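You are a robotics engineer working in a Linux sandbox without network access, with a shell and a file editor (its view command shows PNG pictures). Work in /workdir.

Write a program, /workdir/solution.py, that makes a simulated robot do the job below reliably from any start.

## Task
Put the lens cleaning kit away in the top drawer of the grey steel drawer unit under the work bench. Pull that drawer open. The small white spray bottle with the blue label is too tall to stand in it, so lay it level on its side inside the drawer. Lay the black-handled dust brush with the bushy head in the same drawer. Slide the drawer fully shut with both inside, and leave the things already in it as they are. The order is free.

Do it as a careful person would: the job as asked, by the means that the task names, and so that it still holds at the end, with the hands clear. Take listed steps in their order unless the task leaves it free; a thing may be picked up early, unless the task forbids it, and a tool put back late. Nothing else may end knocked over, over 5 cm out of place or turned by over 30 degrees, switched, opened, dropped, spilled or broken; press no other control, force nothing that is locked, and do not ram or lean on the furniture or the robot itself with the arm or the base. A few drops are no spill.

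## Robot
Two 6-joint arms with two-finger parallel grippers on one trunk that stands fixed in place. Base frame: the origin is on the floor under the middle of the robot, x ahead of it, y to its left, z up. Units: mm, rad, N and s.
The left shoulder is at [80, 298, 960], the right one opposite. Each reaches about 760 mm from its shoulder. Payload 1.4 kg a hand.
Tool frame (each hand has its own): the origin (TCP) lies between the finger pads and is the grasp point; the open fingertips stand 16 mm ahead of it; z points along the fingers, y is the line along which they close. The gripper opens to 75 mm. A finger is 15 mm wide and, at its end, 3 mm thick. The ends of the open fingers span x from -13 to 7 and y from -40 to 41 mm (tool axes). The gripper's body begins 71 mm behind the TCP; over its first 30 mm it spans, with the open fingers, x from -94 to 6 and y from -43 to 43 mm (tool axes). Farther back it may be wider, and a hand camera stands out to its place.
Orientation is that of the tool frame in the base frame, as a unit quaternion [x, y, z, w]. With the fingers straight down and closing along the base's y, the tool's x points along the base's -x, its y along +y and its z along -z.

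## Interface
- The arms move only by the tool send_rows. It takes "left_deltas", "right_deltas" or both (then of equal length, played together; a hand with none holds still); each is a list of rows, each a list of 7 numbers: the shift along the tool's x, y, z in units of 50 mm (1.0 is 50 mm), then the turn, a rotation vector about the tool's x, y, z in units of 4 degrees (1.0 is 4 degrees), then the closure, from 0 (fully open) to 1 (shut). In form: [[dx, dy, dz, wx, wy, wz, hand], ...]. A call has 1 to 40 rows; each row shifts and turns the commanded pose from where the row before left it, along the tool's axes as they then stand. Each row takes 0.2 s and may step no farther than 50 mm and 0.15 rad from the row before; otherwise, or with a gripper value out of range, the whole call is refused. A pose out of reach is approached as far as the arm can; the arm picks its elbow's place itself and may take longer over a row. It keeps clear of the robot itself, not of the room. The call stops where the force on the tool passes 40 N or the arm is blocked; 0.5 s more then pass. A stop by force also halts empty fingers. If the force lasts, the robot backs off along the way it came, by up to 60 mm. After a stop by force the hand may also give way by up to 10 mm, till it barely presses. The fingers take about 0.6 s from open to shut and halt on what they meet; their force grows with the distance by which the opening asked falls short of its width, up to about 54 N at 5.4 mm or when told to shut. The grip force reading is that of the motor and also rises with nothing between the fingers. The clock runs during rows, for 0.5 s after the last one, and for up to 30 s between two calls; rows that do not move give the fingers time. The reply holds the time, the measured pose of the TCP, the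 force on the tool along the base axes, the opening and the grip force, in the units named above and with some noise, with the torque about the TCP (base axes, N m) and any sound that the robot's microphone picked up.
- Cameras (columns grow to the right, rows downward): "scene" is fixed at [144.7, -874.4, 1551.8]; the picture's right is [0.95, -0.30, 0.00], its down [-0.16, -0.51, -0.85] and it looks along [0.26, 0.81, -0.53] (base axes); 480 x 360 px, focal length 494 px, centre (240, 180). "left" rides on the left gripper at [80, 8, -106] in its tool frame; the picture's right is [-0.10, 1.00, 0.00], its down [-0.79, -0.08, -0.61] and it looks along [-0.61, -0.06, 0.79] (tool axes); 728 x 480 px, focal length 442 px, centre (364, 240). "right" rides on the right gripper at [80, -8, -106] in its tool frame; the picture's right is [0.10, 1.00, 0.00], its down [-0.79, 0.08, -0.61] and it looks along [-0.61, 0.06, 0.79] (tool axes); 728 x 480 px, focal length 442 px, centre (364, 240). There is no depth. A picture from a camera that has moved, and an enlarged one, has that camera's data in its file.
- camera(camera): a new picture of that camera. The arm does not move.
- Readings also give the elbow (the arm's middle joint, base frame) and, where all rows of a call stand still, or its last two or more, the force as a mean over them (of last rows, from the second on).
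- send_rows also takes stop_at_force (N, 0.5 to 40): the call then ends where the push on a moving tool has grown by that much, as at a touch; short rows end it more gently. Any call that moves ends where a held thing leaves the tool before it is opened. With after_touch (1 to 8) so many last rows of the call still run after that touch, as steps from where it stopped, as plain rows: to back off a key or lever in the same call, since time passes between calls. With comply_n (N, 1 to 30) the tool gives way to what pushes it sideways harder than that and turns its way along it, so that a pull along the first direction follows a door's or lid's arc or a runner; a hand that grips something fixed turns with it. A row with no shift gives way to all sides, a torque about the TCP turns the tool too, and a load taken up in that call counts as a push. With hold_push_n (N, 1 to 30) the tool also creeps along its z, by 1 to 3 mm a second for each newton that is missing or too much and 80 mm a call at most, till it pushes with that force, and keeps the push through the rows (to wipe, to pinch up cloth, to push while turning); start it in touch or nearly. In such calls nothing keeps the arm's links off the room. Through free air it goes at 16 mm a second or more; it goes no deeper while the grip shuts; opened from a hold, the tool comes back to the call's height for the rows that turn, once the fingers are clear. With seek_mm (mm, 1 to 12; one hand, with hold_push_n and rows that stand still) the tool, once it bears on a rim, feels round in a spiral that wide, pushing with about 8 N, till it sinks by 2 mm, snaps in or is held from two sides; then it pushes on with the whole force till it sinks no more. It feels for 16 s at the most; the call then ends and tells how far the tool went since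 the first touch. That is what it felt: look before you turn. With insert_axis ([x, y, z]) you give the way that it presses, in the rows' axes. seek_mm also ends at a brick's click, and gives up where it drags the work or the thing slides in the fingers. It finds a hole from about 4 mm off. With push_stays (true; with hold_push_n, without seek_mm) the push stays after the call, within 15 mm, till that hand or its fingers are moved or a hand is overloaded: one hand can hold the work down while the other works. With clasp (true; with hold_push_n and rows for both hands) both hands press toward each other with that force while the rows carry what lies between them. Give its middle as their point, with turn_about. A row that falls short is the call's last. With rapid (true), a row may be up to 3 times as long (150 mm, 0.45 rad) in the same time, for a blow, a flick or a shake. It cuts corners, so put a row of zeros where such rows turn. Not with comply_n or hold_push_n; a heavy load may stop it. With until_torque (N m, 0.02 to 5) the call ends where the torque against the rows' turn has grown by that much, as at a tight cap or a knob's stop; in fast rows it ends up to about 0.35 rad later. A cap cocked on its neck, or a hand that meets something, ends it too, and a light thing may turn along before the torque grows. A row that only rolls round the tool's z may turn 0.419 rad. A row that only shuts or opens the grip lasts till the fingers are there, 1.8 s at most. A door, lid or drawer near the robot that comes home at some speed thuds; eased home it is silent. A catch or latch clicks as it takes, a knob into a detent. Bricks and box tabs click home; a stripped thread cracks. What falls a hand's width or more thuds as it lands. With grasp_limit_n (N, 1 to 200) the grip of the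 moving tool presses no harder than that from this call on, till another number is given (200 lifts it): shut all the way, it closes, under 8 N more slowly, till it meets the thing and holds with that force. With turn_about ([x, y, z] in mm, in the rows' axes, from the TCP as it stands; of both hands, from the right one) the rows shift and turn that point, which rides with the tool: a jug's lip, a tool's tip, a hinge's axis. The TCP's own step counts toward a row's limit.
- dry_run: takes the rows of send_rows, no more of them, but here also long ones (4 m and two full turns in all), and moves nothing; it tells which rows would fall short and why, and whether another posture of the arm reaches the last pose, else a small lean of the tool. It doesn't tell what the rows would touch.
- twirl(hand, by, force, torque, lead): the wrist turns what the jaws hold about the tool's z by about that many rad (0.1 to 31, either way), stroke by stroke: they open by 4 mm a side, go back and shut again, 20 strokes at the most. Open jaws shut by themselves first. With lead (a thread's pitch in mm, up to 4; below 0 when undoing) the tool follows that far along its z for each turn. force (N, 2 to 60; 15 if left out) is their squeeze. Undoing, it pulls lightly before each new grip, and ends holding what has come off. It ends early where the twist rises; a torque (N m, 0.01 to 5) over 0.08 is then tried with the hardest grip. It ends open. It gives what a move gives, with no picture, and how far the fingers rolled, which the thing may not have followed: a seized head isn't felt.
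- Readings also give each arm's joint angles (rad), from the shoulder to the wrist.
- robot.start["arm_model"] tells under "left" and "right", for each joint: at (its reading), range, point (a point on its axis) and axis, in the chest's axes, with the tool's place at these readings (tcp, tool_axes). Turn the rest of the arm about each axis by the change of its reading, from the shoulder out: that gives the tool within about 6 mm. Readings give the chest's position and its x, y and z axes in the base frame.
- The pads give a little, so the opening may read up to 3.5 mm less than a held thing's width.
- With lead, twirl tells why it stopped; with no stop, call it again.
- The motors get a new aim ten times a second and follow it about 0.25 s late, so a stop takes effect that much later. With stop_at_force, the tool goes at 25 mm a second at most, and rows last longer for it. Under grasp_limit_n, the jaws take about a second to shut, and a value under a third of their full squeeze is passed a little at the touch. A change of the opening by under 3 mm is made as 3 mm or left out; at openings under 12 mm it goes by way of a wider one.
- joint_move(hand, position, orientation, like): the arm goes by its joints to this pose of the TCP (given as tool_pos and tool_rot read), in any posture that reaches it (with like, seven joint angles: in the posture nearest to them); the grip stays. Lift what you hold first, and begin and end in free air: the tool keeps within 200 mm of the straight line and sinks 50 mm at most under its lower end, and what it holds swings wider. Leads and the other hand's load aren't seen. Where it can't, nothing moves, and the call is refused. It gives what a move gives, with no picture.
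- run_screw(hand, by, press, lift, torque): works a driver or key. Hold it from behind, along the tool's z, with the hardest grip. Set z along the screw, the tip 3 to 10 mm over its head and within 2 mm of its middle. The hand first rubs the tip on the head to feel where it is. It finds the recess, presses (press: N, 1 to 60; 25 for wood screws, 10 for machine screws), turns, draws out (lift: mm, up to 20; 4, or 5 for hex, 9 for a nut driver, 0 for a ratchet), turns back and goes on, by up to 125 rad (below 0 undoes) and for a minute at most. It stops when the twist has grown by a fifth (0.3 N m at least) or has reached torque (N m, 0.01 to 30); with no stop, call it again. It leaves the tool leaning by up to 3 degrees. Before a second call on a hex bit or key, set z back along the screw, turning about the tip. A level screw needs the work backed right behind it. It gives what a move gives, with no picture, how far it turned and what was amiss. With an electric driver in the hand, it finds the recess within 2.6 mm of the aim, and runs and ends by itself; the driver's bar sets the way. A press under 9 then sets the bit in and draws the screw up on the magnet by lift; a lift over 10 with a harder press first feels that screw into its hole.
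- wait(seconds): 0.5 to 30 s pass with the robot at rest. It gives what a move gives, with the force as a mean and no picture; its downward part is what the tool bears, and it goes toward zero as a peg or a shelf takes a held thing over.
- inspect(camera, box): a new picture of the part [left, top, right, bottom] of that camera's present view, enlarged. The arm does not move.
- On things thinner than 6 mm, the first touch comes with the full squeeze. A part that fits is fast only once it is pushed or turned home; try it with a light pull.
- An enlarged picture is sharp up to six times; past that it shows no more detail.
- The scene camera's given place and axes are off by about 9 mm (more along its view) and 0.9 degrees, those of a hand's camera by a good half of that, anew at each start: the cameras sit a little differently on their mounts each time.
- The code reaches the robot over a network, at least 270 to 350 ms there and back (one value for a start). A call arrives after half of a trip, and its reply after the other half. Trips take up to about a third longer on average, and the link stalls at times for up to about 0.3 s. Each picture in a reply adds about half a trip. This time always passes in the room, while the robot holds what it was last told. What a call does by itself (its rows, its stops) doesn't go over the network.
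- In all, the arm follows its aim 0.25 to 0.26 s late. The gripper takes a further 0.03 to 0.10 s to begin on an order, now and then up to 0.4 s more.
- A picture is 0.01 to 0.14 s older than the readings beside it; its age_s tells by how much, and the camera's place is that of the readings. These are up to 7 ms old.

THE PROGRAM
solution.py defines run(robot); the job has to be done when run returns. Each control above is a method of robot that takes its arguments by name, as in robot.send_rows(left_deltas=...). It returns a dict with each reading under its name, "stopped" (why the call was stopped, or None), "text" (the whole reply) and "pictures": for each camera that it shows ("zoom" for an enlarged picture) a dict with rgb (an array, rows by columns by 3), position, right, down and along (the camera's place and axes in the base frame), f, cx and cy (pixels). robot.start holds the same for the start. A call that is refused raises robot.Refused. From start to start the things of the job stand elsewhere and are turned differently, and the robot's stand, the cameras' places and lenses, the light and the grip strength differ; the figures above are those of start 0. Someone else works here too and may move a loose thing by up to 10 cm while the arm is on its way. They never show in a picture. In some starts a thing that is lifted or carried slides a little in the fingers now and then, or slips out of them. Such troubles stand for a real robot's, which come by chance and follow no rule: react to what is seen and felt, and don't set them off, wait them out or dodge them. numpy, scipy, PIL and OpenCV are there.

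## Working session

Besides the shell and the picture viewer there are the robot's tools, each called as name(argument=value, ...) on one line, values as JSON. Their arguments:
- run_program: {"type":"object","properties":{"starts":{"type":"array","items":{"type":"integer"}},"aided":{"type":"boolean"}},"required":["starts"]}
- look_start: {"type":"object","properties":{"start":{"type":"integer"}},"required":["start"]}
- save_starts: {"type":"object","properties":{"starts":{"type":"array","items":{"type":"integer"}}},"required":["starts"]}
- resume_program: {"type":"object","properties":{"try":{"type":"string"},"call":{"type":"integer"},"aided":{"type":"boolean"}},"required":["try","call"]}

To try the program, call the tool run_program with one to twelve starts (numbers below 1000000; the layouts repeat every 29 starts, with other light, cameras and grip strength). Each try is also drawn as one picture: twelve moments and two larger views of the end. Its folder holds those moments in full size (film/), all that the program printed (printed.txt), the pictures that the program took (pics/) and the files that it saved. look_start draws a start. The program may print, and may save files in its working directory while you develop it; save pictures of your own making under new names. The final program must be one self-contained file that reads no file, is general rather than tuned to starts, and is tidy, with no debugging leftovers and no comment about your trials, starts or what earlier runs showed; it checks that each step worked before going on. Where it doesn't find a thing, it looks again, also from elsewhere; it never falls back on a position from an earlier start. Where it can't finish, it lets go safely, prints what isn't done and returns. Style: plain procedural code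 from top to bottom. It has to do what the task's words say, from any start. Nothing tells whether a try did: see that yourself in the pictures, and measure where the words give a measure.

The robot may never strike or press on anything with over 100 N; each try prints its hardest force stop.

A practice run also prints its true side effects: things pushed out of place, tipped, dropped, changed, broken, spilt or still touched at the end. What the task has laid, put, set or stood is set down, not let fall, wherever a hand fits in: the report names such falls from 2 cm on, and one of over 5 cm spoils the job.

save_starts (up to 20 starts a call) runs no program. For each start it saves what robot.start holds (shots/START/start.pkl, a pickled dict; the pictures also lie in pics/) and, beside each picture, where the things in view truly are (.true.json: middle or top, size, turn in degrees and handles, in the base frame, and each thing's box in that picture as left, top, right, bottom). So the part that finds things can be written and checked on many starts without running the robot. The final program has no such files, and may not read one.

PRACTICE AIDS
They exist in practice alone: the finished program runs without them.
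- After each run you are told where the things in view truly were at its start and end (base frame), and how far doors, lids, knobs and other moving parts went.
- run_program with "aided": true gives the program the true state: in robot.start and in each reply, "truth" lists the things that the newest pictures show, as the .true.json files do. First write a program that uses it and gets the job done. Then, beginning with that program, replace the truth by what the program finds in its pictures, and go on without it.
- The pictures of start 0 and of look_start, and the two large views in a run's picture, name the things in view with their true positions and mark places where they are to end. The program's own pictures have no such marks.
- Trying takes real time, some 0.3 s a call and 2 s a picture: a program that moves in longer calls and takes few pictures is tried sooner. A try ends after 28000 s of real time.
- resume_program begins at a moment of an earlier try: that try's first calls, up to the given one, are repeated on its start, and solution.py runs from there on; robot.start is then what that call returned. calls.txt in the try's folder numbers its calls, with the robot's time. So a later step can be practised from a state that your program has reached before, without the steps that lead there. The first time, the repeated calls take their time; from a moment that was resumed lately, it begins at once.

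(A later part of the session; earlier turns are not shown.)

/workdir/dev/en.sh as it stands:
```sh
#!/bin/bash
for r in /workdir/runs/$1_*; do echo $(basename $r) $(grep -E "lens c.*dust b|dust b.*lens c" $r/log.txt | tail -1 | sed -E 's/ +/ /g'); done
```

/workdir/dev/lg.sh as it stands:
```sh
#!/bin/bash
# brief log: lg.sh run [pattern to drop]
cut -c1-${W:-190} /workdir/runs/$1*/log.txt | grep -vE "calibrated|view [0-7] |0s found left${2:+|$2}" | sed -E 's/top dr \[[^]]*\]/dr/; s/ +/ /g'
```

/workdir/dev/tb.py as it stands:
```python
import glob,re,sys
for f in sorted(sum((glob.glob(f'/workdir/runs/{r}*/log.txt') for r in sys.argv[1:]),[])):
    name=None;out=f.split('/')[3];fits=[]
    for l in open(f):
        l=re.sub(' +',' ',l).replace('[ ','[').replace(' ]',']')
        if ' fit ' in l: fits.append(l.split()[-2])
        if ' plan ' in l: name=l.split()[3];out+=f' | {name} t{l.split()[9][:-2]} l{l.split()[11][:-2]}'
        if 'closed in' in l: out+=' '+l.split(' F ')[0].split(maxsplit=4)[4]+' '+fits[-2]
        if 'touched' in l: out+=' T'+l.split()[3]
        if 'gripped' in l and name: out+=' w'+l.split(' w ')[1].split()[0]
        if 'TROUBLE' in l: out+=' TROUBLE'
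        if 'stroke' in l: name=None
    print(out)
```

run_program(starts=[108,109,110,111,112,113,114,115,116,117,118,134], aided=true)

```text
start 108: the program ran to its end; ended at 467 s after 219 calls; force stops 0; side effects: none; picture: runs/019_start108/film.png
truly, at the start (base frame, mm): top drawer middle [706.0, 219.0, 560.0], slid to 0.0 (shut 0.0, open 380.0); lens cleaner spray middle [461.0, 223.0, 801.0], turned 140.0 degrees; dust brush middle [645.0, 86.0, 756.0], turned 118.0 degrees; ultra-wide lens front cap middle [284.0, 662.0, 799.0], turned -66.0 degrees; ultra-wide lens focus ring middle [284.0, 662.0, 787.0], turned to 0.0 degrees (shut 0.0, open 120.0); ultra-wide lens middle [284.0, 662.0, 771.0], turned -66.0 degrees; ultra-wide lens aperture ring middle [284.0, 662.0, 760.0], turned to 0.0 degrees (shut 0.0, open 51.0); rear lens cap middle [284.0, 662.0, 747.0], turned -66.0 degrees; wide-angle lens front cap middle [182.0, 755.0, 841.0], turned -21.0 degrees; reportage lens front cap middle [292.0, 777.0, 829.0], turned -33.0 degrees; lens cleaner pump head middle [461.0, 223.0, 875.0], slid to -0.0 (shut 0.0, open 5.0); reportage lens middle [292.0, 777.0, 786.0], turned -33.0 degrees; right cupboard door middle [653.0, 536.0, 990.0], turned to 118.0 degrees (shut 0.0, open 128.0)
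truly, at the end (base frame, mm): top drawer middle [706.0, 219.0, 560.0], slid to 0.1 (shut 0.0, open 380.0); lens cleaner spray middle [679.0, 168.0, 563.0], turned -131.0 degrees; dust brush middle [698.0, 237.0, 559.0], turned 140.0 degrees
truly, parts that move: top drawer slides from 0 (shut) to 380 (open) mm: 0 at the start, 0 to 313.1 on the way, 0.1 at the end; ultra-wide lens focus ring turns from 0 (shut) to 120 (open) degrees: 0 at the start, 0 to 0 on the way, 0 at the end; ultra-wide lens aperture ring turns from 0 (shut) to 51 (open) degrees: 0 at the start, 0 to 0 on the way, 0 at the end; lens cleaner pump head slides from 0 (shut) to 5 (open) mm: -0 at the start, -0 to -0 on the way, -0 at the end; right cupboard door turns from 0 (shut) to 128 (open) degrees: 118 at the start, 118 to 118 on the way, 118 at the end; second drawer slides from 0 (shut) to 380 (open) mm: 0 at the start, 0 to 0 on the way, 0 at the end; third drawer slides from 0 (shut) to 380 (open) mm: 0 at the start, 0 to 0 on the way, 0 at the end; red card case lid turns from 0 (shut) to 125 (open) degrees: -0 at the start, -0 to -0 on the way, -0 at the end

start 109: the program ran to its end; ended at 619 s after 306 calls; force stops 0; side effects: none; picture: runs/019_start109/film.png
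truly, at the start (base frame, mm): top drawer middle [230.0, 693.0, 560.0], slid to 0.0 (shut 0.0, open 380.0); lens cleaner spray middle [267.0, 510.0, 801.0], turned -39.0 degrees; dust brush middle [365.0, 621.0, 756.0], turned 1.0 degrees; lens cleaner pump head middle [267.0, 510.0, 875.0], slid to -0.0 (shut 0.0, open 5.0); camera battery middle [111.0, 692.0, 750.0], turned 62.0 degrees; right cupboard door middle [-91.0, 678.0, 990.0], turned to 118.0 degrees (shut 0.0, open 128.0); red card case lid middle [56.0, 761.0, 754.0], turned to -0.0 degrees (shut 0.0, open 125.0); red card case middle [56.0, 761.0, 746.0], turned 52.0 degrees; small lens hood middle [213.0, 795.0, 757.0], turned 52.0 degrees; camera lens cap middle [113.0, 836.0, 772.0], turned 42.0 degrees; camera power dial middle [45.0, 859.0, 815.0], turned to 0.0 degrees (shut 0.0, open 45.0); pen middle [258.0, 854.0, 745.0], turned 126.0 degrees; compact camera middle [87.0, 870.0, 775.0], turned 42.0 degrees; camera battery door middle [130.0, 927.0, 777.0], turned to 0.0 degrees (shut 0.0, open 120.0)
truly, at the end (base frame, mm): top drawer middle [230.0, 693.0, 560.0], slid to 0.0 (shut 0.0, open 380.0)
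truly, parts that move: top drawer slides from 0 (shut) to 380 (open) mm: 0 at the start, 0 to 314.2 on the way, 0 at the end; lens cleaner pump head slides from 0 (shut) to 5 (open) mm: -0 at the start, -0 to -0 on the way, -0 at the end; right cupboard door turns from 0 (shut) to 128 (open) degrees: 118 at the start, 118 to 118 on the way, 118 at the end; red card case lid turns from 0 (shut) to 125 (open) degrees: -0 at the start, -0 to -0 on the way, -0 at the end; camera power dial turns from 0 (shut) to 45 (open) degrees: 0 at the start, 0 to 0 on the way, 0 at the end; camera battery door turns from 0 (shut) to 120 (open) degrees: 0 at the start, 0 to 0 on the way, 0 at the end; second drawer slides from 0 (shut) to 380 (open) mm: 0 at the start, 0 to 0 on the way, 0 at the end; third drawer slides from 0 (shut) to 380 (open) mm: 0 at the start, 0 to 0 on the way, 0 at the end
Putting the dust brush away: the left arm was stopped (stopped in row 5 (left hand): the held thing left the tool).

start 110: the program ran to its end; ended at 417 s after 209 calls; force stops 0; side effects: none; picture: runs/019_start110/film.png
truly, at the start (base frame, mm): top drawer middle [573.0, -344.0, 560.0], slid to 0.0 (shut 0.0, open 380.0); lens cleaner spray middle [669.0, -156.0, 801.0], turned -75.0 degrees; dust brush middle [411.0, -252.0, 756.0], turned 169.0 degrees; gear log book middle [343.0, -502.0, 746.0], turned 180.0 degrees; camera battery door middle [509.0, -590.0, 777.0], turned to 0.0 degrees (shut 0.0, open 120.0); shutter button middle [533.0, -584.0, 813.0], slid to -0.0 (shut 0.0, open 2.0); pen middle [452.0, -455.0, 745.0], turned -92.0 degrees; small lens hood middle [524.0, -435.0, 757.0], turned -166.0 degrees; compact camera middle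 [578.0, -572.0, 775.0], turned -176.0 degrees; camera lens cap middle [578.0, -529.0, 772.0], turned -176.0 degrees; desk lamp middle [367.0, -852.0, 968.0], turned 174.0 degrees; camera power dial middle [618.0, -588.0, 815.0], turned to 0.0 degrees (shut 0.0, open 45.0); battery charger middle [602.0, -778.0, 758.0], turned -176.0 degrees; red card case lid middle [669.0, -504.0, 754.0], turned to -0.0 degrees (shut 0.0, open 125.0); red card case middle [669.0, -505.0, 746.0], turned -166.0 degrees; camera battery middle [668.0, -416.0, 750.0], turned -156.0 degrees
truly, at the end (base frame, mm): top drawer middle [573.0, -344.0, 560.0], slid to 0.1 (shut 0.0, open 380.0); desk lamp middle [367.0, -852.0, 968.0], turned 174.0 degrees
truly, parts that move: top drawer slides from 0 (shut) to 380 (open) mm: 0 at the start, 0 to 313 on the way, 0.1 at the end; camera battery door turns from 0 (shut) to 120 (open) degrees: 0 at the start, 0 to 0 on the way, 0 at the end; shutter button slides from 0 (shut) to 2 (open) mm: -0 at the start, -0 to -0 on the way, -0 at the end; camera power dial turns from 0 (shut) to 45 (open) degrees: 0 at the start, 0 to 0 on the way, 0 at the end; red card case lid turns from 0 (shut) to 125 (open) degrees: -0 at the start, -0 to -0 on the way, -0 at the end; lens cleaner pump head slides from 0 (shut) to 5 (open) mm: -0 at the start, -0 to -0 on the way, -0 at the end; second drawer slides from 0 (shut) to 380 (open) mm: 0 at the start, 0 to 0 on the way, 0 at the end; third drawer slides from 0 (shut) to 380 (open) mm: 0 at the start, 0 to 0 on the way, 0 at the end

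start 111: the program ran to its end; ended at 471 s after 222 calls; force stops 0; side effects: none; picture: runs/019_start111/film.png
truly, at the start (base frame, mm): top drawer middle [639.0, 175.0, 560.0], slid to 0.0 (shut 0.0, open 380.0); lens cleaner spray middle [454.0, 201.0, 801.0], turned 98.0 degrees; dust brush middle [619.0, 106.0, 756.0], turned -120.0 degrees; ultra-wide lens front cap middle [213.0, 616.0, 799.0], turned -66.0 degrees; ultra-wide lens middle [213.0, 616.0, 771.0], turned -66.0 degrees; wide-angle lens front cap middle [110.0, 708.0, 841.0], turned -21.0 degrees; right cupboard door middle [583.0, 492.0, 990.0], turned to 118.0 degrees (shut 0.0, open 128.0); reportage lens focus ring middle [221.0, 731.0, 799.0], turned to 0.0 degrees (shut 0.0, open 120.0); reportage lens middle [221.0, 731.0, 786.0], turned -33.0 degrees; wide-angle lens focus ring middle [110.0, 708.0, 804.0], turned to 0.0 degrees (shut 0.0, open 120.0); wide-angle lens middle [110.0, 708.0, 792.0], turned -21.0 degrees; lens cleaner pump head middle [454.0, 201.0, 875.0], slid to -0.0 (shut 0.0, open 5.0); cupboard wing latch middle [557.0, 355.0, 1172.0], turned to 90.0 degrees (shut 0.0, open 90.0)
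truly, at the end (base frame, mm): top drawer middle [639.0, 175.0, 560.0], slid to -0.0 (shut 0.0, open 380.0); lens cleaner spray middle [681.0, 201.0, 563.0], turned -64.0 degrees; dust brush middle [540.0, 189.0, 559.0], turned -65.0 degrees; cupboard wing latch middle [557.0, 355.0, 1172.0], turned to 90.0 degrees (shut 0.0, open 90.0); right cupboard door middle [583.0, 492.0, 990.0], turned to 118.0 degrees (shut 0.0, open 128.0)
truly, parts that move: top drawer slides from 0 (shut) to 380 (open) mm: 0 at the start, 0 to 312.7 on the way, -0 at the end; right cupboard door turns from 0 (shut) to 128 (open) degrees: 118 at the start, 118 to 118 on the way, 118 at the end; reportage lens focus ring turns from 0 (shut) to 120 (open) degrees: 0 at the start, 0 to 0 on the way, 0 at the end; wide-angle lens focus ring turns from 0 (shut) to 120 (open) degrees: 0 at the start, 0 to 0 on the way, 0 at the end; lens cleaner pump head slides from 0 (shut) to 5 (open) mm: -0 at the start, -0 to -0 on the way, -0 at the end; cupboard wing latch turns from 0 (shut) to 90 (open) degrees: 90 at the start, 90 to 90 on the way, 90 at the end; second drawer slides from 0 (shut) to 380 (open) mm: 0 at the start, 0 to 0 on the way, 0 at the end; third drawer slides from 0 (shut) to 380 (open) mm: 0 at the start, 0 to 0 on the way, 0 at the end

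start 112: the program ran to its end; ended at 544 s after 265 calls; force stops 0; side effects: none; picture: runs/019_start112/film.png
truly, at the start (base frame, mm): top drawer middle [748.0, 23.0, 560.0], slid to 0.0 (shut 0.0, open 380.0); lens cleaner spray middle [594.0, 128.0, 801.0], turned 91.0 degrees; dust brush middle [594.0, -79.0, 756.0], turned -127.0 degrees; lens cleaner pump head middle [594.0, 128.0, 875.0], slid to -0.0 (shut 0.0, open 5.0)
truly, at the end (base frame, mm): top drawer middle [748.0, 23.0, 560.0], slid to 0.0 (shut 0.0, open 380.0); lens cleaner spray middle [702.0, 60.0, 563.0], turned 0.0 degrees; dust brush middle [769.0, 21.0, 559.0], turned -112.0 degrees
truly, parts that move: top drawer slides from 0 (shut) to 380 (open) mm: 0 at the start, 0 to 317 on the way, 0 at the end; lens cleaner pump head slides from 0 (shut) to 5 (open) mm: -0 at the start, -0 to -0 on the way, -0 at the end; second drawer slides from 0 (shut) to 380 (open) mm: 0 at the start, 0 to 0 on the way, 0 at the end; third drawer slides from 0 (shut) to 380 (open) mm: 0 at the start, 0 to 0 on the way, 0 at the end; red card case lid turns from 0 (shut) to 125 (open) degrees: -0 at the start, -0 to -0 on the way, -0 at the end; cupboard wing latch turns from 0 (shut) to 90 (open) degrees: 90 at the start, 90 to 90 on the way, 90 at the end; right cupboard door turns from 0 (shut) to 128 (open) degrees: 118 at the start, 118 to 118 on the way, 118 at the end; camera power dial turns from 0 (shut) to 45 (open) degrees: 0 at the start, 0 to 0 on the way, 0 at the end

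start 113: the program ran to its end; ended at 678 s after 312 calls; force stops 0; side effects: none; picture: runs/019_start113/film.png
truly, at the start (base frame, mm): top drawer middle [729.0, -12.0, 560.0], slid to 0.0 (shut 0.0, open 380.0); lens cleaner spray middle [731.0, 143.0, 801.0], turned 64.0 degrees; dust brush middle [594.0, -64.0, 756.0], turned 126.0 degrees; lens cleaner pump head middle [731.0, 143.0, 875.0], slid to -0.0 (shut 0.0, open 5.0)
truly, at the end (base frame, mm): top drawer middle [729.0, -12.0, 560.0], slid to 0.0 (shut 0.0, open 380.0)
truly, parts that move: top drawer slides from 0 (shut) to 380 (open) mm: 0 at the start, 0 to 318 on the way, 0 at the end; lens cleaner pump head slides from 0 (shut) to 5 (open) mm: -0 at the start, -0 to -0 on the way, -0 at the end; second drawer slides from 0 (shut) to 380 (open) mm: 0 at the start, 0 to 0 on the way, 0 at the end; third drawer slides from 0 (shut) to 380 (open) mm: 0 at the start, 0 to 0 on the way, 0 at the end; red card case lid turns from 0 (shut) to 125 (open) degrees: -0 at the start, -0 to -0 on the way, -0 at the end; cupboard wing latch turns from 0 (shut) to 90 (open) degrees: 90 at the start, 90 to 90 on the way, 90 at the end; right cupboard door turns from 0 (shut) to 128 (open) degrees: 118 at the start, 118 to 118 on the way, 118 at the end; shutter button slides from 0 (shut) to 2 (open) mm: -0 at the start, -0 to -0 on the way, -0 at the end

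start 114: the program ran to its end; ended at 511 s after 258 calls; force stops 0; side effects: none; picture: runs/019_start114/film.png
truly, at the start (base frame, mm): top drawer middle [450.0, -469.0, 560.0], slid to 0.0 (shut 0.0, open 380.0); lens cleaner spray middle [638.0, -315.0, 801.0], turned -172.0 degrees; dust brush middle [384.0, -405.0, 756.0], turned -9.0 degrees; small lens hood middle [403.0, -561.0, 757.0], turned -165.0 degrees; pen middle [331.0, -582.0, 745.0], turned -91.0 degrees; camera battery middle [546.0, -540.0, 750.0], turned -155.0 degrees; lens cleaner pump head middle [638.0, -315.0, 875.0], slid to -0.0 (shut 0.0, open 5.0); gear log book middle [223.0, -632.0, 746.0], turned -179.0 degrees; camera lens cap middle [458.0, -654.0, 772.0], turned -175.0 degrees; camera battery door middle [390.0, -717.0, 777.0], turned to 0.0 degrees (shut 0.0, open 120.0); red card case lid middle [549.0, -628.0, 754.0], turned to -0.0 degrees (shut 0.0, open 125.0); red card case middle [549.0, -628.0, 746.0], turned -165.0 degrees; compact camera middle [459.0, -697.0, 775.0], turned -175.0 degrees; camera power dial middle [499.0, -712.0, 815.0], turned to 0.0 degrees (shut 0.0, open 45.0)
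truly, at the end (base frame, mm): top drawer middle [450.0, -469.0, 560.0], slid to 0.2 (shut 0.0, open 380.0)
truly, parts that move: top drawer slides from 0 (shut) to 380 (open) mm: 0 at the start, 0 to 320.5 on the way, 0.2 at the end; lens cleaner pump head slides from 0 (shut) to 5 (open) mm: -0 at the start, -0 to -0 on the way, -0 at the end; camera battery door turns from 0 (shut) to 120 (open) degrees: 0 at the start, 0 to 0 on the way, 0 at the end; red card case lid turns from 0 (shut) to 125 (open) degrees: -0 at the start, -0 to -0 on the way, -0 at the end; camera power dial turns from 0 (shut) to 45 (open) degrees: 0 at the start, 0 to 0 on the way, 0 at the end; second drawer slides from 0 (shut) to 380 (open) mm: 0 at the start, 0 to 0 on the way, 0 at the end; third drawer slides from 0 (shut) to 380 (open) mm: 0 at the start, 0 to 0 on the way, 0 at the end; right cupboard door turns from 0 (shut) to 128 (open) degrees: 118 at the start, 118 to 118 on the way, 118 at the end
Putting the dust brush away: the dust brush isn't between the fingers.

start 115: the program ran to its end; ended at 432 s after 212 calls; force stops 0; side effects: none; picture: runs/019_start115/film.png
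truly, at the start (base frame, mm): top drawer middle [700.0, -203.0, 560.0], slid to 0.0 (shut 0.0, open 380.0); lens cleaner spray middle [753.0, -84.0, 801.0], turned -6.0 degrees; dust brush middle [470.0, -230.0, 756.0], turned -34.0 degrees; gear log book middle [608.0, -466.0, 746.0], turned -144.0 degrees
truly, at the end (base frame, mm): top drawer middle [700.0, -203.0, 560.0], slid to 0.1 (shut 0.0, open 380.0)
truly, parts that move: top drawer slides from 0 (shut) to 380 (open) mm: 0 at the start, 0 to 312.8 on the way, 0.1 at the end; lens cleaner pump head slides from 0 (shut) to 5 (open) mm: -0 at the start, -0 to -0 on the way, -0 at the end; second drawer slides from 0 (shut) to 380 (open) mm: 0 at the start, 0 to 0 on the way, 0 at the end; third drawer slides from 0 (shut) to 380 (open) mm: 0 at the start, 0 to 0 on the way, 0 at the end; red card case lid turns from 0 (shut) to 125 (open) degrees: -0 at the start, -0 to -0 on the way, -0 at the end; cupboard wing latch turns from 0 (shut) to 90 (open) degrees: 90 at the start, 90 to 90 on the way, 90 at the end; camera battery door turns from 0 (shut) to 120 (open) degrees: 0 at the start, 0 to 0 on the way, 0 at the end; camera power dial turns from 0 (shut) to 45 (open) degrees: 0 at the start, 0 to 0 on the way, 0 at the end

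start 116: the program ran to its end; ended at 460 s after 215 calls; force stops 0; side effects: none; picture: runs/019_start116/film.png
truly, at the start (base frame, mm): top drawer middle [654.0, 396.0, 560.0], slid to 0.0 (shut 0.0, open 380.0); lens cleaner spray middle [541.0, 434.0, 801.0], turned -60.0 degrees; dust brush middle [629.0, 226.0, 756.0], turned -159.0 degrees; lens cleaner pump head middle [541.0, 434.0, 875.0], slid to -0.0 (shut 0.0, open 5.0)
truly, at the end (base frame, mm): top drawer middle [653.0, 395.0, 560.0], slid to 0.4 (shut 0.0, open 380.0)
truly, parts that move: top drawer slides from 0 (shut) to 380 (open) mm: 0 at the start, 0 to 310.6 on the way, 0.4 at the end; lens cleaner pump head slides from 0 (shut) to 5 (open) mm: -0 at the start, -0 to -0 on the way, -0 at the end; right cupboard door turns from 0 (shut) to 128 (open) degrees: 118 at the start, 118 to 118 on the way, 118 at the end; second drawer slides from 0 (shut) to 380 (open) mm: 0 at the start, 0 to 0 on the way, 0 at the end; third drawer slides from 0 (shut) to 380 (open) mm: 0 at the start, 0 to 0 on the way, 0 at the end; red card case lid turns from 0 (shut) to 125 (open) degrees: -0 at the start, -0 to -0 on the way, -0 at the end; shutter button slides from 0 (shut) to 2 (open) mm: -0 at the start, -0 to -0 on the way, -0 at the end; camera power dial turns from 0 (shut) to 45 (open) degrees: 0 at the start, 0 to 0 on the way, 0 at the end

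start 117: the program ran to its end; ended at 527 s after 252 calls; force stops 0; side effects: none; picture: runs/019_start117/film.png
truly, at the start (base frame, mm): top drawer middle [758.0, 8.0, 560.0], slid to 0.0 (shut 0.0, open 380.0); lens cleaner spray middle [689.0, 18.0, 801.0], turned -176.0 degrees; dust brush middle [644.0, -147.0, 756.0], turned 103.0 degrees; lens cleaner pump head middle [689.0, 18.0, 875.0], slid to -0.0 (shut 0.0, open 5.0)
truly, at the end (base frame, mm): top drawer middle [758.0, 8.0, 560.0], slid to -0.0 (shut 0.0, open 380.0)
truly, parts that move: top drawer slides from 0 (shut) to 380 (open) mm: 0 at the start, 0 to 315.1 on the way, -0 at the end; lens cleaner pump head slides from 0 (shut) to 5 (open) mm: -0 at the start, -0 to -0 on the way, -0 at the end; second drawer slides from 0 (shut) to 380 (open) mm: 0 at the start, 0 to 0 on the way, 0 at the end; third drawer slides from 0 (shut) to 380 (open) mm: 0 at the start, 0 to 0 on the way, 0 at the end; red card case lid turns from 0 (shut) to 125 (open) degrees: -0 at the start, -0 to -0 on the way, -0 at the end; cupboard wing latch turns from 0 (shut) to 90 (open) degrees: 90 at the start, 90 to 90 on the way, 90 at the end; shutter button slides from 0 (shut) to 2 (open) mm: -0 at the start, -0 to -0 on the way, -0 at the end; camera battery door turns from 0 (shut) to 120 (open) degrees: 0 at the start, 0 to 0 on the way, 0 at the end

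start 118: the program ran to its end; ended at 550 s after 283 calls; force stops 0; side effects: none; picture: runs/019_start118/film.png
truly, at the start (base frame, mm): top drawer middle [700.0, 200.0, 560.0], slid to 0.0 (shut 0.0, open 380.0); lens cleaner spray middle [554.0, 121.0, 801.0], turned -35.0 degrees; dust brush middle [693.0, 94.0, 756.0], turned 62.0 degrees; ultra-wide lens front cap middle [331.0, 689.0, 799.0], turned -73.0 degrees; ultra-wide lens focus ring middle [331.0, 689.0, 787.0], turned to 0.0 degrees (shut 0.0, open 120.0); ultra-wide lens middle [331.0, 689.0, 771.0], turned -73.0 degrees; ultra-wide lens aperture ring middle [331.0, 689.0, 760.0], turned to 0.0 degrees (shut 0.0, open 51.0); rear lens cap middle [331.0, 689.0, 747.0], turned -73.0 degrees; wide-angle lens front cap middle [241.0, 793.0, 841.0], turned -28.0 degrees; wide-angle lens focus ring middle [241.0, 793.0, 804.0], turned to 0.0 degrees (shut 0.0, open 120.0); reportage lens focus ring middle [353.0, 803.0, 799.0], turned to 0.0 degrees (shut 0.0, open 120.0); wide-angle lens middle [241.0, 793.0, 792.0], turned -28.0 degrees; reportage lens middle [353.0, 803.0, 786.0], turned -40.0 degrees; rear lens cap middle [353.0, 803.0, 747.0], turned -40.0 degrees; lens cleaner pump head middle [554.0, 121.0, 875.0], slid to -0.0 (shut 0.0, open 5.0); right cupboard door middle [683.0, 521.0, 990.0], turned to 118.0 degrees (shut 0.0, open 128.0)
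truly, at the end (base frame, mm): top drawer middle [700.0, 200.0, 560.0], slid to 0.1 (shut 0.0, open 380.0); dust brush middle [699.0, 125.0, 552.0], turned -114.0 degrees; cupboard wing latch middle [641.0, 388.0, 1172.0], turned to 90.0 degrees (shut 0.0, open 90.0)
truly, parts that move: top drawer slides from 0 (shut) to 380 (open) mm: 0 at the start, 0 to 313.5 on the way, 0.1 at the end; ultra-wide lens focus ring turns from 0 (shut) to 120 (open) degrees: 0 at the start, 0 to 0 on the way, 0 at the end; ultra-wide lens aperture ring turns from 0 (shut) to 51 (open) degrees: 0 at the start, 0 to 0 on the way, 0 at the end; wide-angle lens focus ring turns from 0 (shut) to 120 (open) degrees: 0 at the start, 0 to 0 on the way, 0 at the end; reportage lens focus ring turns from 0 (shut) to 120 (open) degrees: 0 at the start, 0 to 0 on the way, 0 at the end; lens cleaner pump head slides from 0 (shut) to 5 (open) mm: -0 at the start, -0 to -0 on the way, -0 at the end; right cupboard door turns from 0 (shut) to 128 (open) degrees: 118 at the start, 118 to 118 on the way, 118 at the end; cupboard wing latch turns from 0 (shut) to 90 (open) degrees: 90 at the start, 90 to 90 on the way, 90 at the end

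start 134: the program ran to its end; ended at 439 s after 223 calls; force stops 0; side effects: none; picture: runs/019_start134/film.png
truly, at the start (base frame, mm): top drawer middle [719.0, -286.0, 560.0], slid to 0.0 (shut 0.0, open 380.0); lens cleaner spray middle [734.0, -113.0, 801.0], turned -56.0 degrees; dust brush middle [636.0, -240.0, 756.0], turned -140.0 degrees; gear log book middle [621.0, -547.0, 746.0], turned -145.0 degrees; pen middle [683.0, -446.0, 745.0], turned -57.0 degrees
truly, at the end (base frame, mm): top drawer middle [719.0, -286.0, 560.0], slid to 0.3 (shut 0.0, open 380.0)
truly, parts that move: top drawer slides from 0 (shut) to 380 (open) mm: 0 at the start, 0 to 312.9 on the way, 0.3 at the end; lens cleaner pump head slides from 0 (shut) to 5 (open) mm: -0 at the start, -0 to -0 on the way, -0 at the end; second drawer slides from 0 (shut) to 380 (open) mm: 0 at the start, 0 to 0 on the way, 0 at the end; third drawer slides from 0 (shut) to 380 (open) mm: 0 at the start, 0 to 0 on the way, 0 at the end; red card case lid turns from 0 (shut) to 125 (open) degrees: -0 at the start, -0 to -0 on the way, -0 at the end; shutter button slides from 0 (shut) to 2 (open) mm: -0 at the start, -0 to -0 on the way, -0 at the end; camera power dial turns from 0 (shut) to 45 (open) degrees: 0 at the start, 0 to 0 on the way, 0 at the end; right cupboard door turns from 0 (shut) to 128 (open) degrees: 118 at the start, 118 to 118 on the way, 118 at the end
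```

```bash
cd /workdir/dev && python3 tb.py 019; ./en.sh 019; ./lg.sh 019_start113 'creep' | awk '/floor/{f=1} f' | sed -E 's/ F \[.*//' | head -70
```

```text
019_start108 | spray t-20 l-0 [-0.3 1.2 5.8] 0.49 w38.4 T-3.4 | dust t-24 l21 [-0.9 2.3 1.3] 0.85 T-0.1 w13.3 T3.9
019_start109 | spray t-20 l-0 None 0.45 | spray t-20 l-0 [0.2 3.4 2.2] 0.56 w39.4 T5.1 | dust t0 l-0 [-3.2 0.9 0.5] 0.94 T-0.5 w14.5 TROUBLE | dust t0 l-0 [-2. -1.2 0.1] 0.98 T-0.7 w13.4 T-2.2
019_start110 | spray t-20 l0 [-2.4 -0.4 3.3] 0.84 w38.8 T-0.1 | dust t-36 l-21 [-10.2 1.1 7.5] 0.73 T6.4 w12.9 T6.1
019_start111 | spray t-32 l-0 None 0.27 | spray t-32 l-0 None 0.27 w38.9 T5.2 | dust t0 l21 [-1.5 1.4 0.5] 0.97 T-1.7 w13.3 T3.7
019_start112 | spray t-20 l0 [-1.5 6.6 -0.3] 0.91 w38.1 T-1.7 | dust t-45 l-0 [0.4 -0.5 0.7] 0.74 T-1.7 w13.0 T-1.0
019_start113 | spray t-32 l-0 None 0.13 | spray t-32 l-0 None 0.12 w39.3 T2.9 | dust t0 l-14 [-1.5 2.4 -0.5] 1.0 T1.7 w13.3 T4.3
019_start114 | spray t-20 l0 [-2.5 -1.7 1.8] 0.91 w39.0 T-1.8 | dust t0 l0 [-1.9 0.1 0.2] 0.98 T-2.4 w0.0 TROUBLE | dust t-12 l-0 [2.3 0.2 0.5] 0.99 T-2.2 w15.3 T-1.7
019_start115 | spray t-25 l0 [-4.8 0.9 12.7] 0.63 w39.2 T11.6 | dust t36 l0 [8.2 5.9 -5.5] 0.86 T-6.7 w13.2 T2.2
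019_start116 | spray t-32 l-0 [2.3 6.3 4.2] 0.65 w39.1 T-2.3 | dust t-24 l-7 [0.4 5.9 -0.7] 0.98 T-1.4 w13.3 T-2.1
019_start117 | spray t-32 l-0 [-0.5 -0.9 1.5] 0.63 w39.0 T-3.2 | dust t12 l-21 [1.4 -0.3 -0.1] 0.91 T0.1 w13.4 T5.2
019_start118 | spray t-20 l-0 None 0.27 | spray t-20 l0 [-0.5 -0.4 2.3] 0.71 w39.1 T-4.2 | dust t-0 l35 [-1.7 1.1 1.4] 0.97 T-3.3 w13.7 | dust t-0 l14 [6. 0.4 0.3] 0.97 T-4.7 w13.3 T-2.5
019_start134 | spray t-32 l0 [-2.9 -1.7 3.7] 0.62 w38.9 T-4.4 | dust t-36 l0 [2.3 -1.2 -0.7] 0.74 T-2.8 w13.3 T-1.1
019_start108 view 22 right top dr [211.1 -0.5 560. ] 0.1 lens c [155. -14.3 563. ] 90 dust b [219.2 17.4 559. ] 18
019_start109 view 33 right top dr [208.3 -4.3 560. ] 0.0 lens c [162.2 53.8 563. ] 90 dust b [216.8 6.9 557. ] 54
019_start110 view 21 left top dr [212.8 -4. 560. ] 0.1 lens c [174. -43.4 563. ] 90 dust b [159.2 46.8 559. ] 18
019_start111 view 25 right top dr [210.7 1.9 560. ] -0.0 lens c [257.8 -12.7 563. ] 90 dust b [156.2 85.7 559. ] 18
019_start112 view 22 right top dr [213. -0.3 560. ] 0.0 lens c [167.6 37.4 563. ] 90 dust b [234. -2.7 559. ] 0
019_start113 view 32 left top dr [214.7 -9.1 560. ] 0.0 lens c [188.9 45.1 563. ] 90 dust b [126.5 56. 557. ] 54
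019_start114 view 25 left top dr [211.5 -1.3 560. ] 0.2 lens c [203.8 -20.7 563. ] 90 dust b [197.2 100.3 559. ] 0
019_start115 view 20 left top dr [212.3 2.8 560. ] 0.1 lens c [216.1 -67.9 563. ] 90 dust b [156.3 54.3 559. ] 0
019_start116 view 21 right top dr [209. -7.3 560. ] 0.4 lens c [163.1 -32.1 563. ] 90 dust b [239.4 0.6 559. ] 18
019_start117 view 24 left top dr [208. -3.4 560. ] -0.0 lens c [158.4 -10. 563. ] 90 dust b [245.2 7.1 559. ] 18
019_start118 view 24 right top dr [210. 0.6 560. ] 0.1 lens c [201.2 74.5 563. ] 90 dust b [159. -54.4 552. ] 108
019_start134 view 20 left top dr [212.4 -2. 560. ] 0.3 lens c [228.7 -65. 563. ] 90 dust b [159.4 58.2 559. ] 0
322s floor left 2 97.9 143.93799
 view 20 right dr 318.0 lens c [211.6 145.9 801. ] 0 dust b [ 81.5 -65.5 756. ] 0
 fit spray bottle [211.7 156.7 804. ] stands 1.0 1.0
 view 21 left dr 318.0 lens c [211.6 145.9 801. ] 0 dust b [ 81.5 -65.5 756. ] 0
 fit spray bottle [216.6 149.5 804. ] stands 1.0 1.0
332s examined left spray bottle [ 4.9 -7.3 0. ]
 fit dust brush [ 75.7 -54.1 749.9] lies 1.0 1.0
 view 22 right dr 318.0 lens c [211.6 145.9 801. ] 0 dust b [ 81.5 -65.5 756. ] 0
 fit dust brush [ 80.9 -51.9 750. ] lies 1.0 1.0
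343s examined right dust brush [5.2 2.1 0.2]
343s survey right 0.2 ['spray bottle', 'dust brush']
 view 23 left dr 318.0 lens c [211.6 145.9 801. ] 0 dust b [ 81.5 -65.5 756. ] 0
 fit spray bottle [217.7 151.5 804. ] stands 1.0 1.0
357s examined left spray bottle [1.1 2.1 0. ]
357s plan left spray bottle 14.7 along 0.0 tilt -32.0 lean -0.0 off 0.0
 view 24 left dr 318.0 lens c [211.6 145.9 801. ] 0 dust b [ 81.5 -65.5 756. ] 0
 fit spray bottle [217.3 144.8 803.4] stands 0.13 0.79
 fit spray bottle [195.2 152.1 805. ] stands 0.13 0.74
364s closed in left None
 view 25 left dr 318.0 lens c [211.6 145.9 801. ] 0 dust b [ 81.5 -65.5 756. ] 0
 fit spray bottle [208.6 150.5 804.4] stands 0.99 1.0
371s examined left spray bottle [-9. -1. 0.4]
371s plan left spray bottle 14.5 along 0.0 tilt -32.0 lean -0.0 off 0.0
 view 26 left dr 318.0 lens c [211.6 145.9 801. ] 0 dust b [ 81.5 -65.5 756. ] 0
 fit spray bottle [196.9 148.4 804.1] stands 0.12 0.74
 fit spray bottle [195. 148.9 804.7] stands 0.12 0.74
379s closed in left None
392s gripped left [ 0.2 -1. 1.4]
397s berth left 29.2 [-139.5 50. 563. ] -112.5
428s touched left 2.9
 view 27 left dr 318.0 lens c [-131.2 45.5 563. ] 90 dust b [ 81.5 -65.5 756. ] 0
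 fit spray bottle [-134.2 46.7 563.4] lies 0.97 1.0
443s examined left spray bottle [ 5.3 -3.3 0.4]
 view 28 right dr 318.0 lens c [-131.2 45.5 563. ] 90 dust b [ 81.5 -65.5 756. ] 0
 fit dust brush [ 79.6 -48.6 750.1] lies 1.0 1.0
468s examined right dust brush [-1.2 3.4 0. ]
468s plan right dust brush 25.6 along -0.0 tilt 0.0 lean -14.0 off -0.0
 view 29 right dr 318.0 lens c [-131.2 45.5 563. ] 90 dust b [ 81.5 -65.5 756. ] 0
 fit dust brush [ 76.7 -48.9 750. ] lies 1.0 0.79
 fit dust brush [ 76.4 -47.9 750.1] lies 1.0 0.79
476s closed in right [-1.5 2.4 -0.5]
494s touched right 1.7
499s gripped right [5.5 3.1 1.7]
502s berth right 13.2 [-199.5 70. 553. ] 67.5
536s touched right 4.3
 view 30 right dr 318.0 lens c [-131.2 45.5 563. ] 90 dust b [-191.6 55.5 557. ] 54
 fit dust brush [-197.6 72.9 553.3] lies 0.97 0.82
553s examined right dust brush [1.9 2.9 0.3]
553s stroke right 22 [-275.5 0. 629. ] [-116.3 0. 629. ]
579s gripped right [-1.9 -0. -0.2]
583s moved right [-5.5 -0.7 0.3]
585s eased right 164.1
 view 31 right dr 159.6 lens c [ 25.8 45.7 563. ] 90 dust b [-33.5 55.7 557. ] 54
602s front right 162 97.4 expected 164.1
602s stroke left 10 [-164. 0. 595.] [ -2. 0. 595.]
632s gripped left [ 1.9 -2.4 1.6]
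636s moved left [-28. 0.6 -0.7]
651s eased left 6.5
 view 32 left dr 0.0 lens c [188.9 45.1 563. ] 90 dust b [126.5 56. 557. ] 54
668s label left 1 79.783424
```

```bash
cd /workdir/dev && ./lg.sh 019_start118 'creep' | awk '/plan left dust/{f=1} f' | sed -E 's/ F \[.*//' | head -50
```

```text
307s plan left dust brush 1.9 along 0.0 tilt -0.0 lean 35.0 off -0.0
 view 20 left dr 313.5 lens c [-112.5 74.5 563. ] 90 dust b [133.8 -73.4 756. ] 0
 fit dust brush [143.4 -74.4 749.2] lies 0.97 0.79
 fit dust brush [142.9 -74.3 749.4] lies 0.96 0.79
314s closed in left [-1.7 1.1 1.4]
332s touched left -3.3
337s gripped left [ 3.1 -6.7 -1.6]
350s drawn left [-49.8 86.7]
 view 21 left dr 313.5 lens c [-112.5 74.5 563. ] 90 dust b [ 92.5 -1.2 753. ] 54
 fit dust brush [ 96.9 0.6 749.8] lies 1.0 1.0
368s examined left dust brush [ 2.8 -12.8 0.1]
368s plan left dust brush 25.8 along 0.0 tilt -0.0 lean 14.0 off -0.0
 view 22 left dr 313.5 lens c [-112.5 74.5 563. ] 90 dust b [ 92.5 -1.2 753. ] 54
 fit dust brush [102.6 2.4 749.7] lies 0.97 0.76
 fit dust brush [102.2 2.3 749.6] lies 0.97 0.76
374s closed in left [6. 0.4 0.3]
392s touched left -4.7
397s gripped left [ 2.3 -2.7 -4.2]
401s berth left 11.8 [-155.2 -50. 553. ] -157.5
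436s touched left -2.5
 view 23 left dr 313.5 lens c [-112.5 74.5 563. ] 90 dust b [-154.7 -54.4 552. ] 108
 fit dust brush [-154.9 -61.4 553. ] lies 1.0 1.0
454s examined left dust brush [ 0.2 -11.4 -0. ]
454s stroke right 10 [-316.2 0. 595. ] [ -2. 0. 595.]
485s gripped right [ 0.3 -1.2 -1.1]
492s moved right [-32.1 0.6 1.8]
526s eased right 0
 view 24 right dr 0.1 lens c [201.2 74.5 563. ] 90 dust b [159. -54.4 552. ] 108
542s label right 1 93.78839
```

```bash
cd /workdir/dev && cut -c1-200 ../runs/019_start113/log.txt | grep -v creep | awk '/floor/{exit} 1' | sed -E 's/ F \[.*//; s/ +/ /g' | grep -v "view"
```

```text
0s found left
 stand error [ 2.9 -9.2] 0.2 error [ 0.2 0.1 0.1 1.6 2. -1.5 0.8 5.4 -1.4] [ 0.1 0.1 0.1 1. -1.3 0.7 -0.5 6.3 -1.1]
7s calibrated left 1 [15, 0, 1, 1]
13s calibrated left 2 [16, 0, 1, 3, 3]
23s calibrated left 3 [15, 0, 4, 7, 2, 10]
36s calibrated left 4 [15, 0, 3, 6, 3, 11, 2]
48s calibrated right 1 [15, 1, 3, 6, 3, 11, 2, 1]
59s calibrated right 2 [16, 1, 3, 6, 3, 11, 2, 2, 2]
72s calibrated right 3 [16, 2, 3, 6, 3, 11, 2, 4, 2, 4]
81s calibrated right 4 [16, 2, 3, 6, 3, 11, 2, 3, 3, 6, 4]
95s found right
 stand error [ 1.6 -9.1] 0.0 error [-0.5 -0.5 -0. 2.4 1.6 -2.2 6.6 5.7 -4.8] [ 0.4 -0.6 0.1 2.4 -1.1 0.7 4.9 10.9 -4.1]
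95s stroke right 10 [ -2. 0. 595.] [-133.8 0. 595. ]
118s gripped right [1.3 1. 2.3]
122s moved right [10. 2.4 0.9]
124s eased right 126.1
134s front right 126 111.7 expected 126.1
134s stroke right 10 [-127. 0. 595.] [-146.5 0. 595. ]
148s gripped right [ 0.8 1.1 -0.2]
149s moved right [8.9 2.2 0.2]
152s eased right 139.1
166s front right 142 67.4 expected 139.1
175s front right 173 69.2 expected 139.1
185s front left 142 62.2 expected 139.1
194s label left 92 15.427354
200s label left 138 23.166893
216s label right 135 26.265165
220s label left 131 25.08991
220s stroke right 10 [-141.1 0. 595. ] [-159.2 0. 595. ]
249s gripped right [-0.3 3.1 -0.5]
250s moved right [10.4 1.4 0.1]
253s eased right 151.7
266s front right 161 118.3 expected 151.7
266s stroke right 22 [-111.7 40. 629. ] [-277. 40. 629.]
280s gripped right [-3. 0. -1.6]
284s moved right [17.2 1.8 -0.3]
287s eased right 317.1
306s front right 322 104.7 expected 317.1
```

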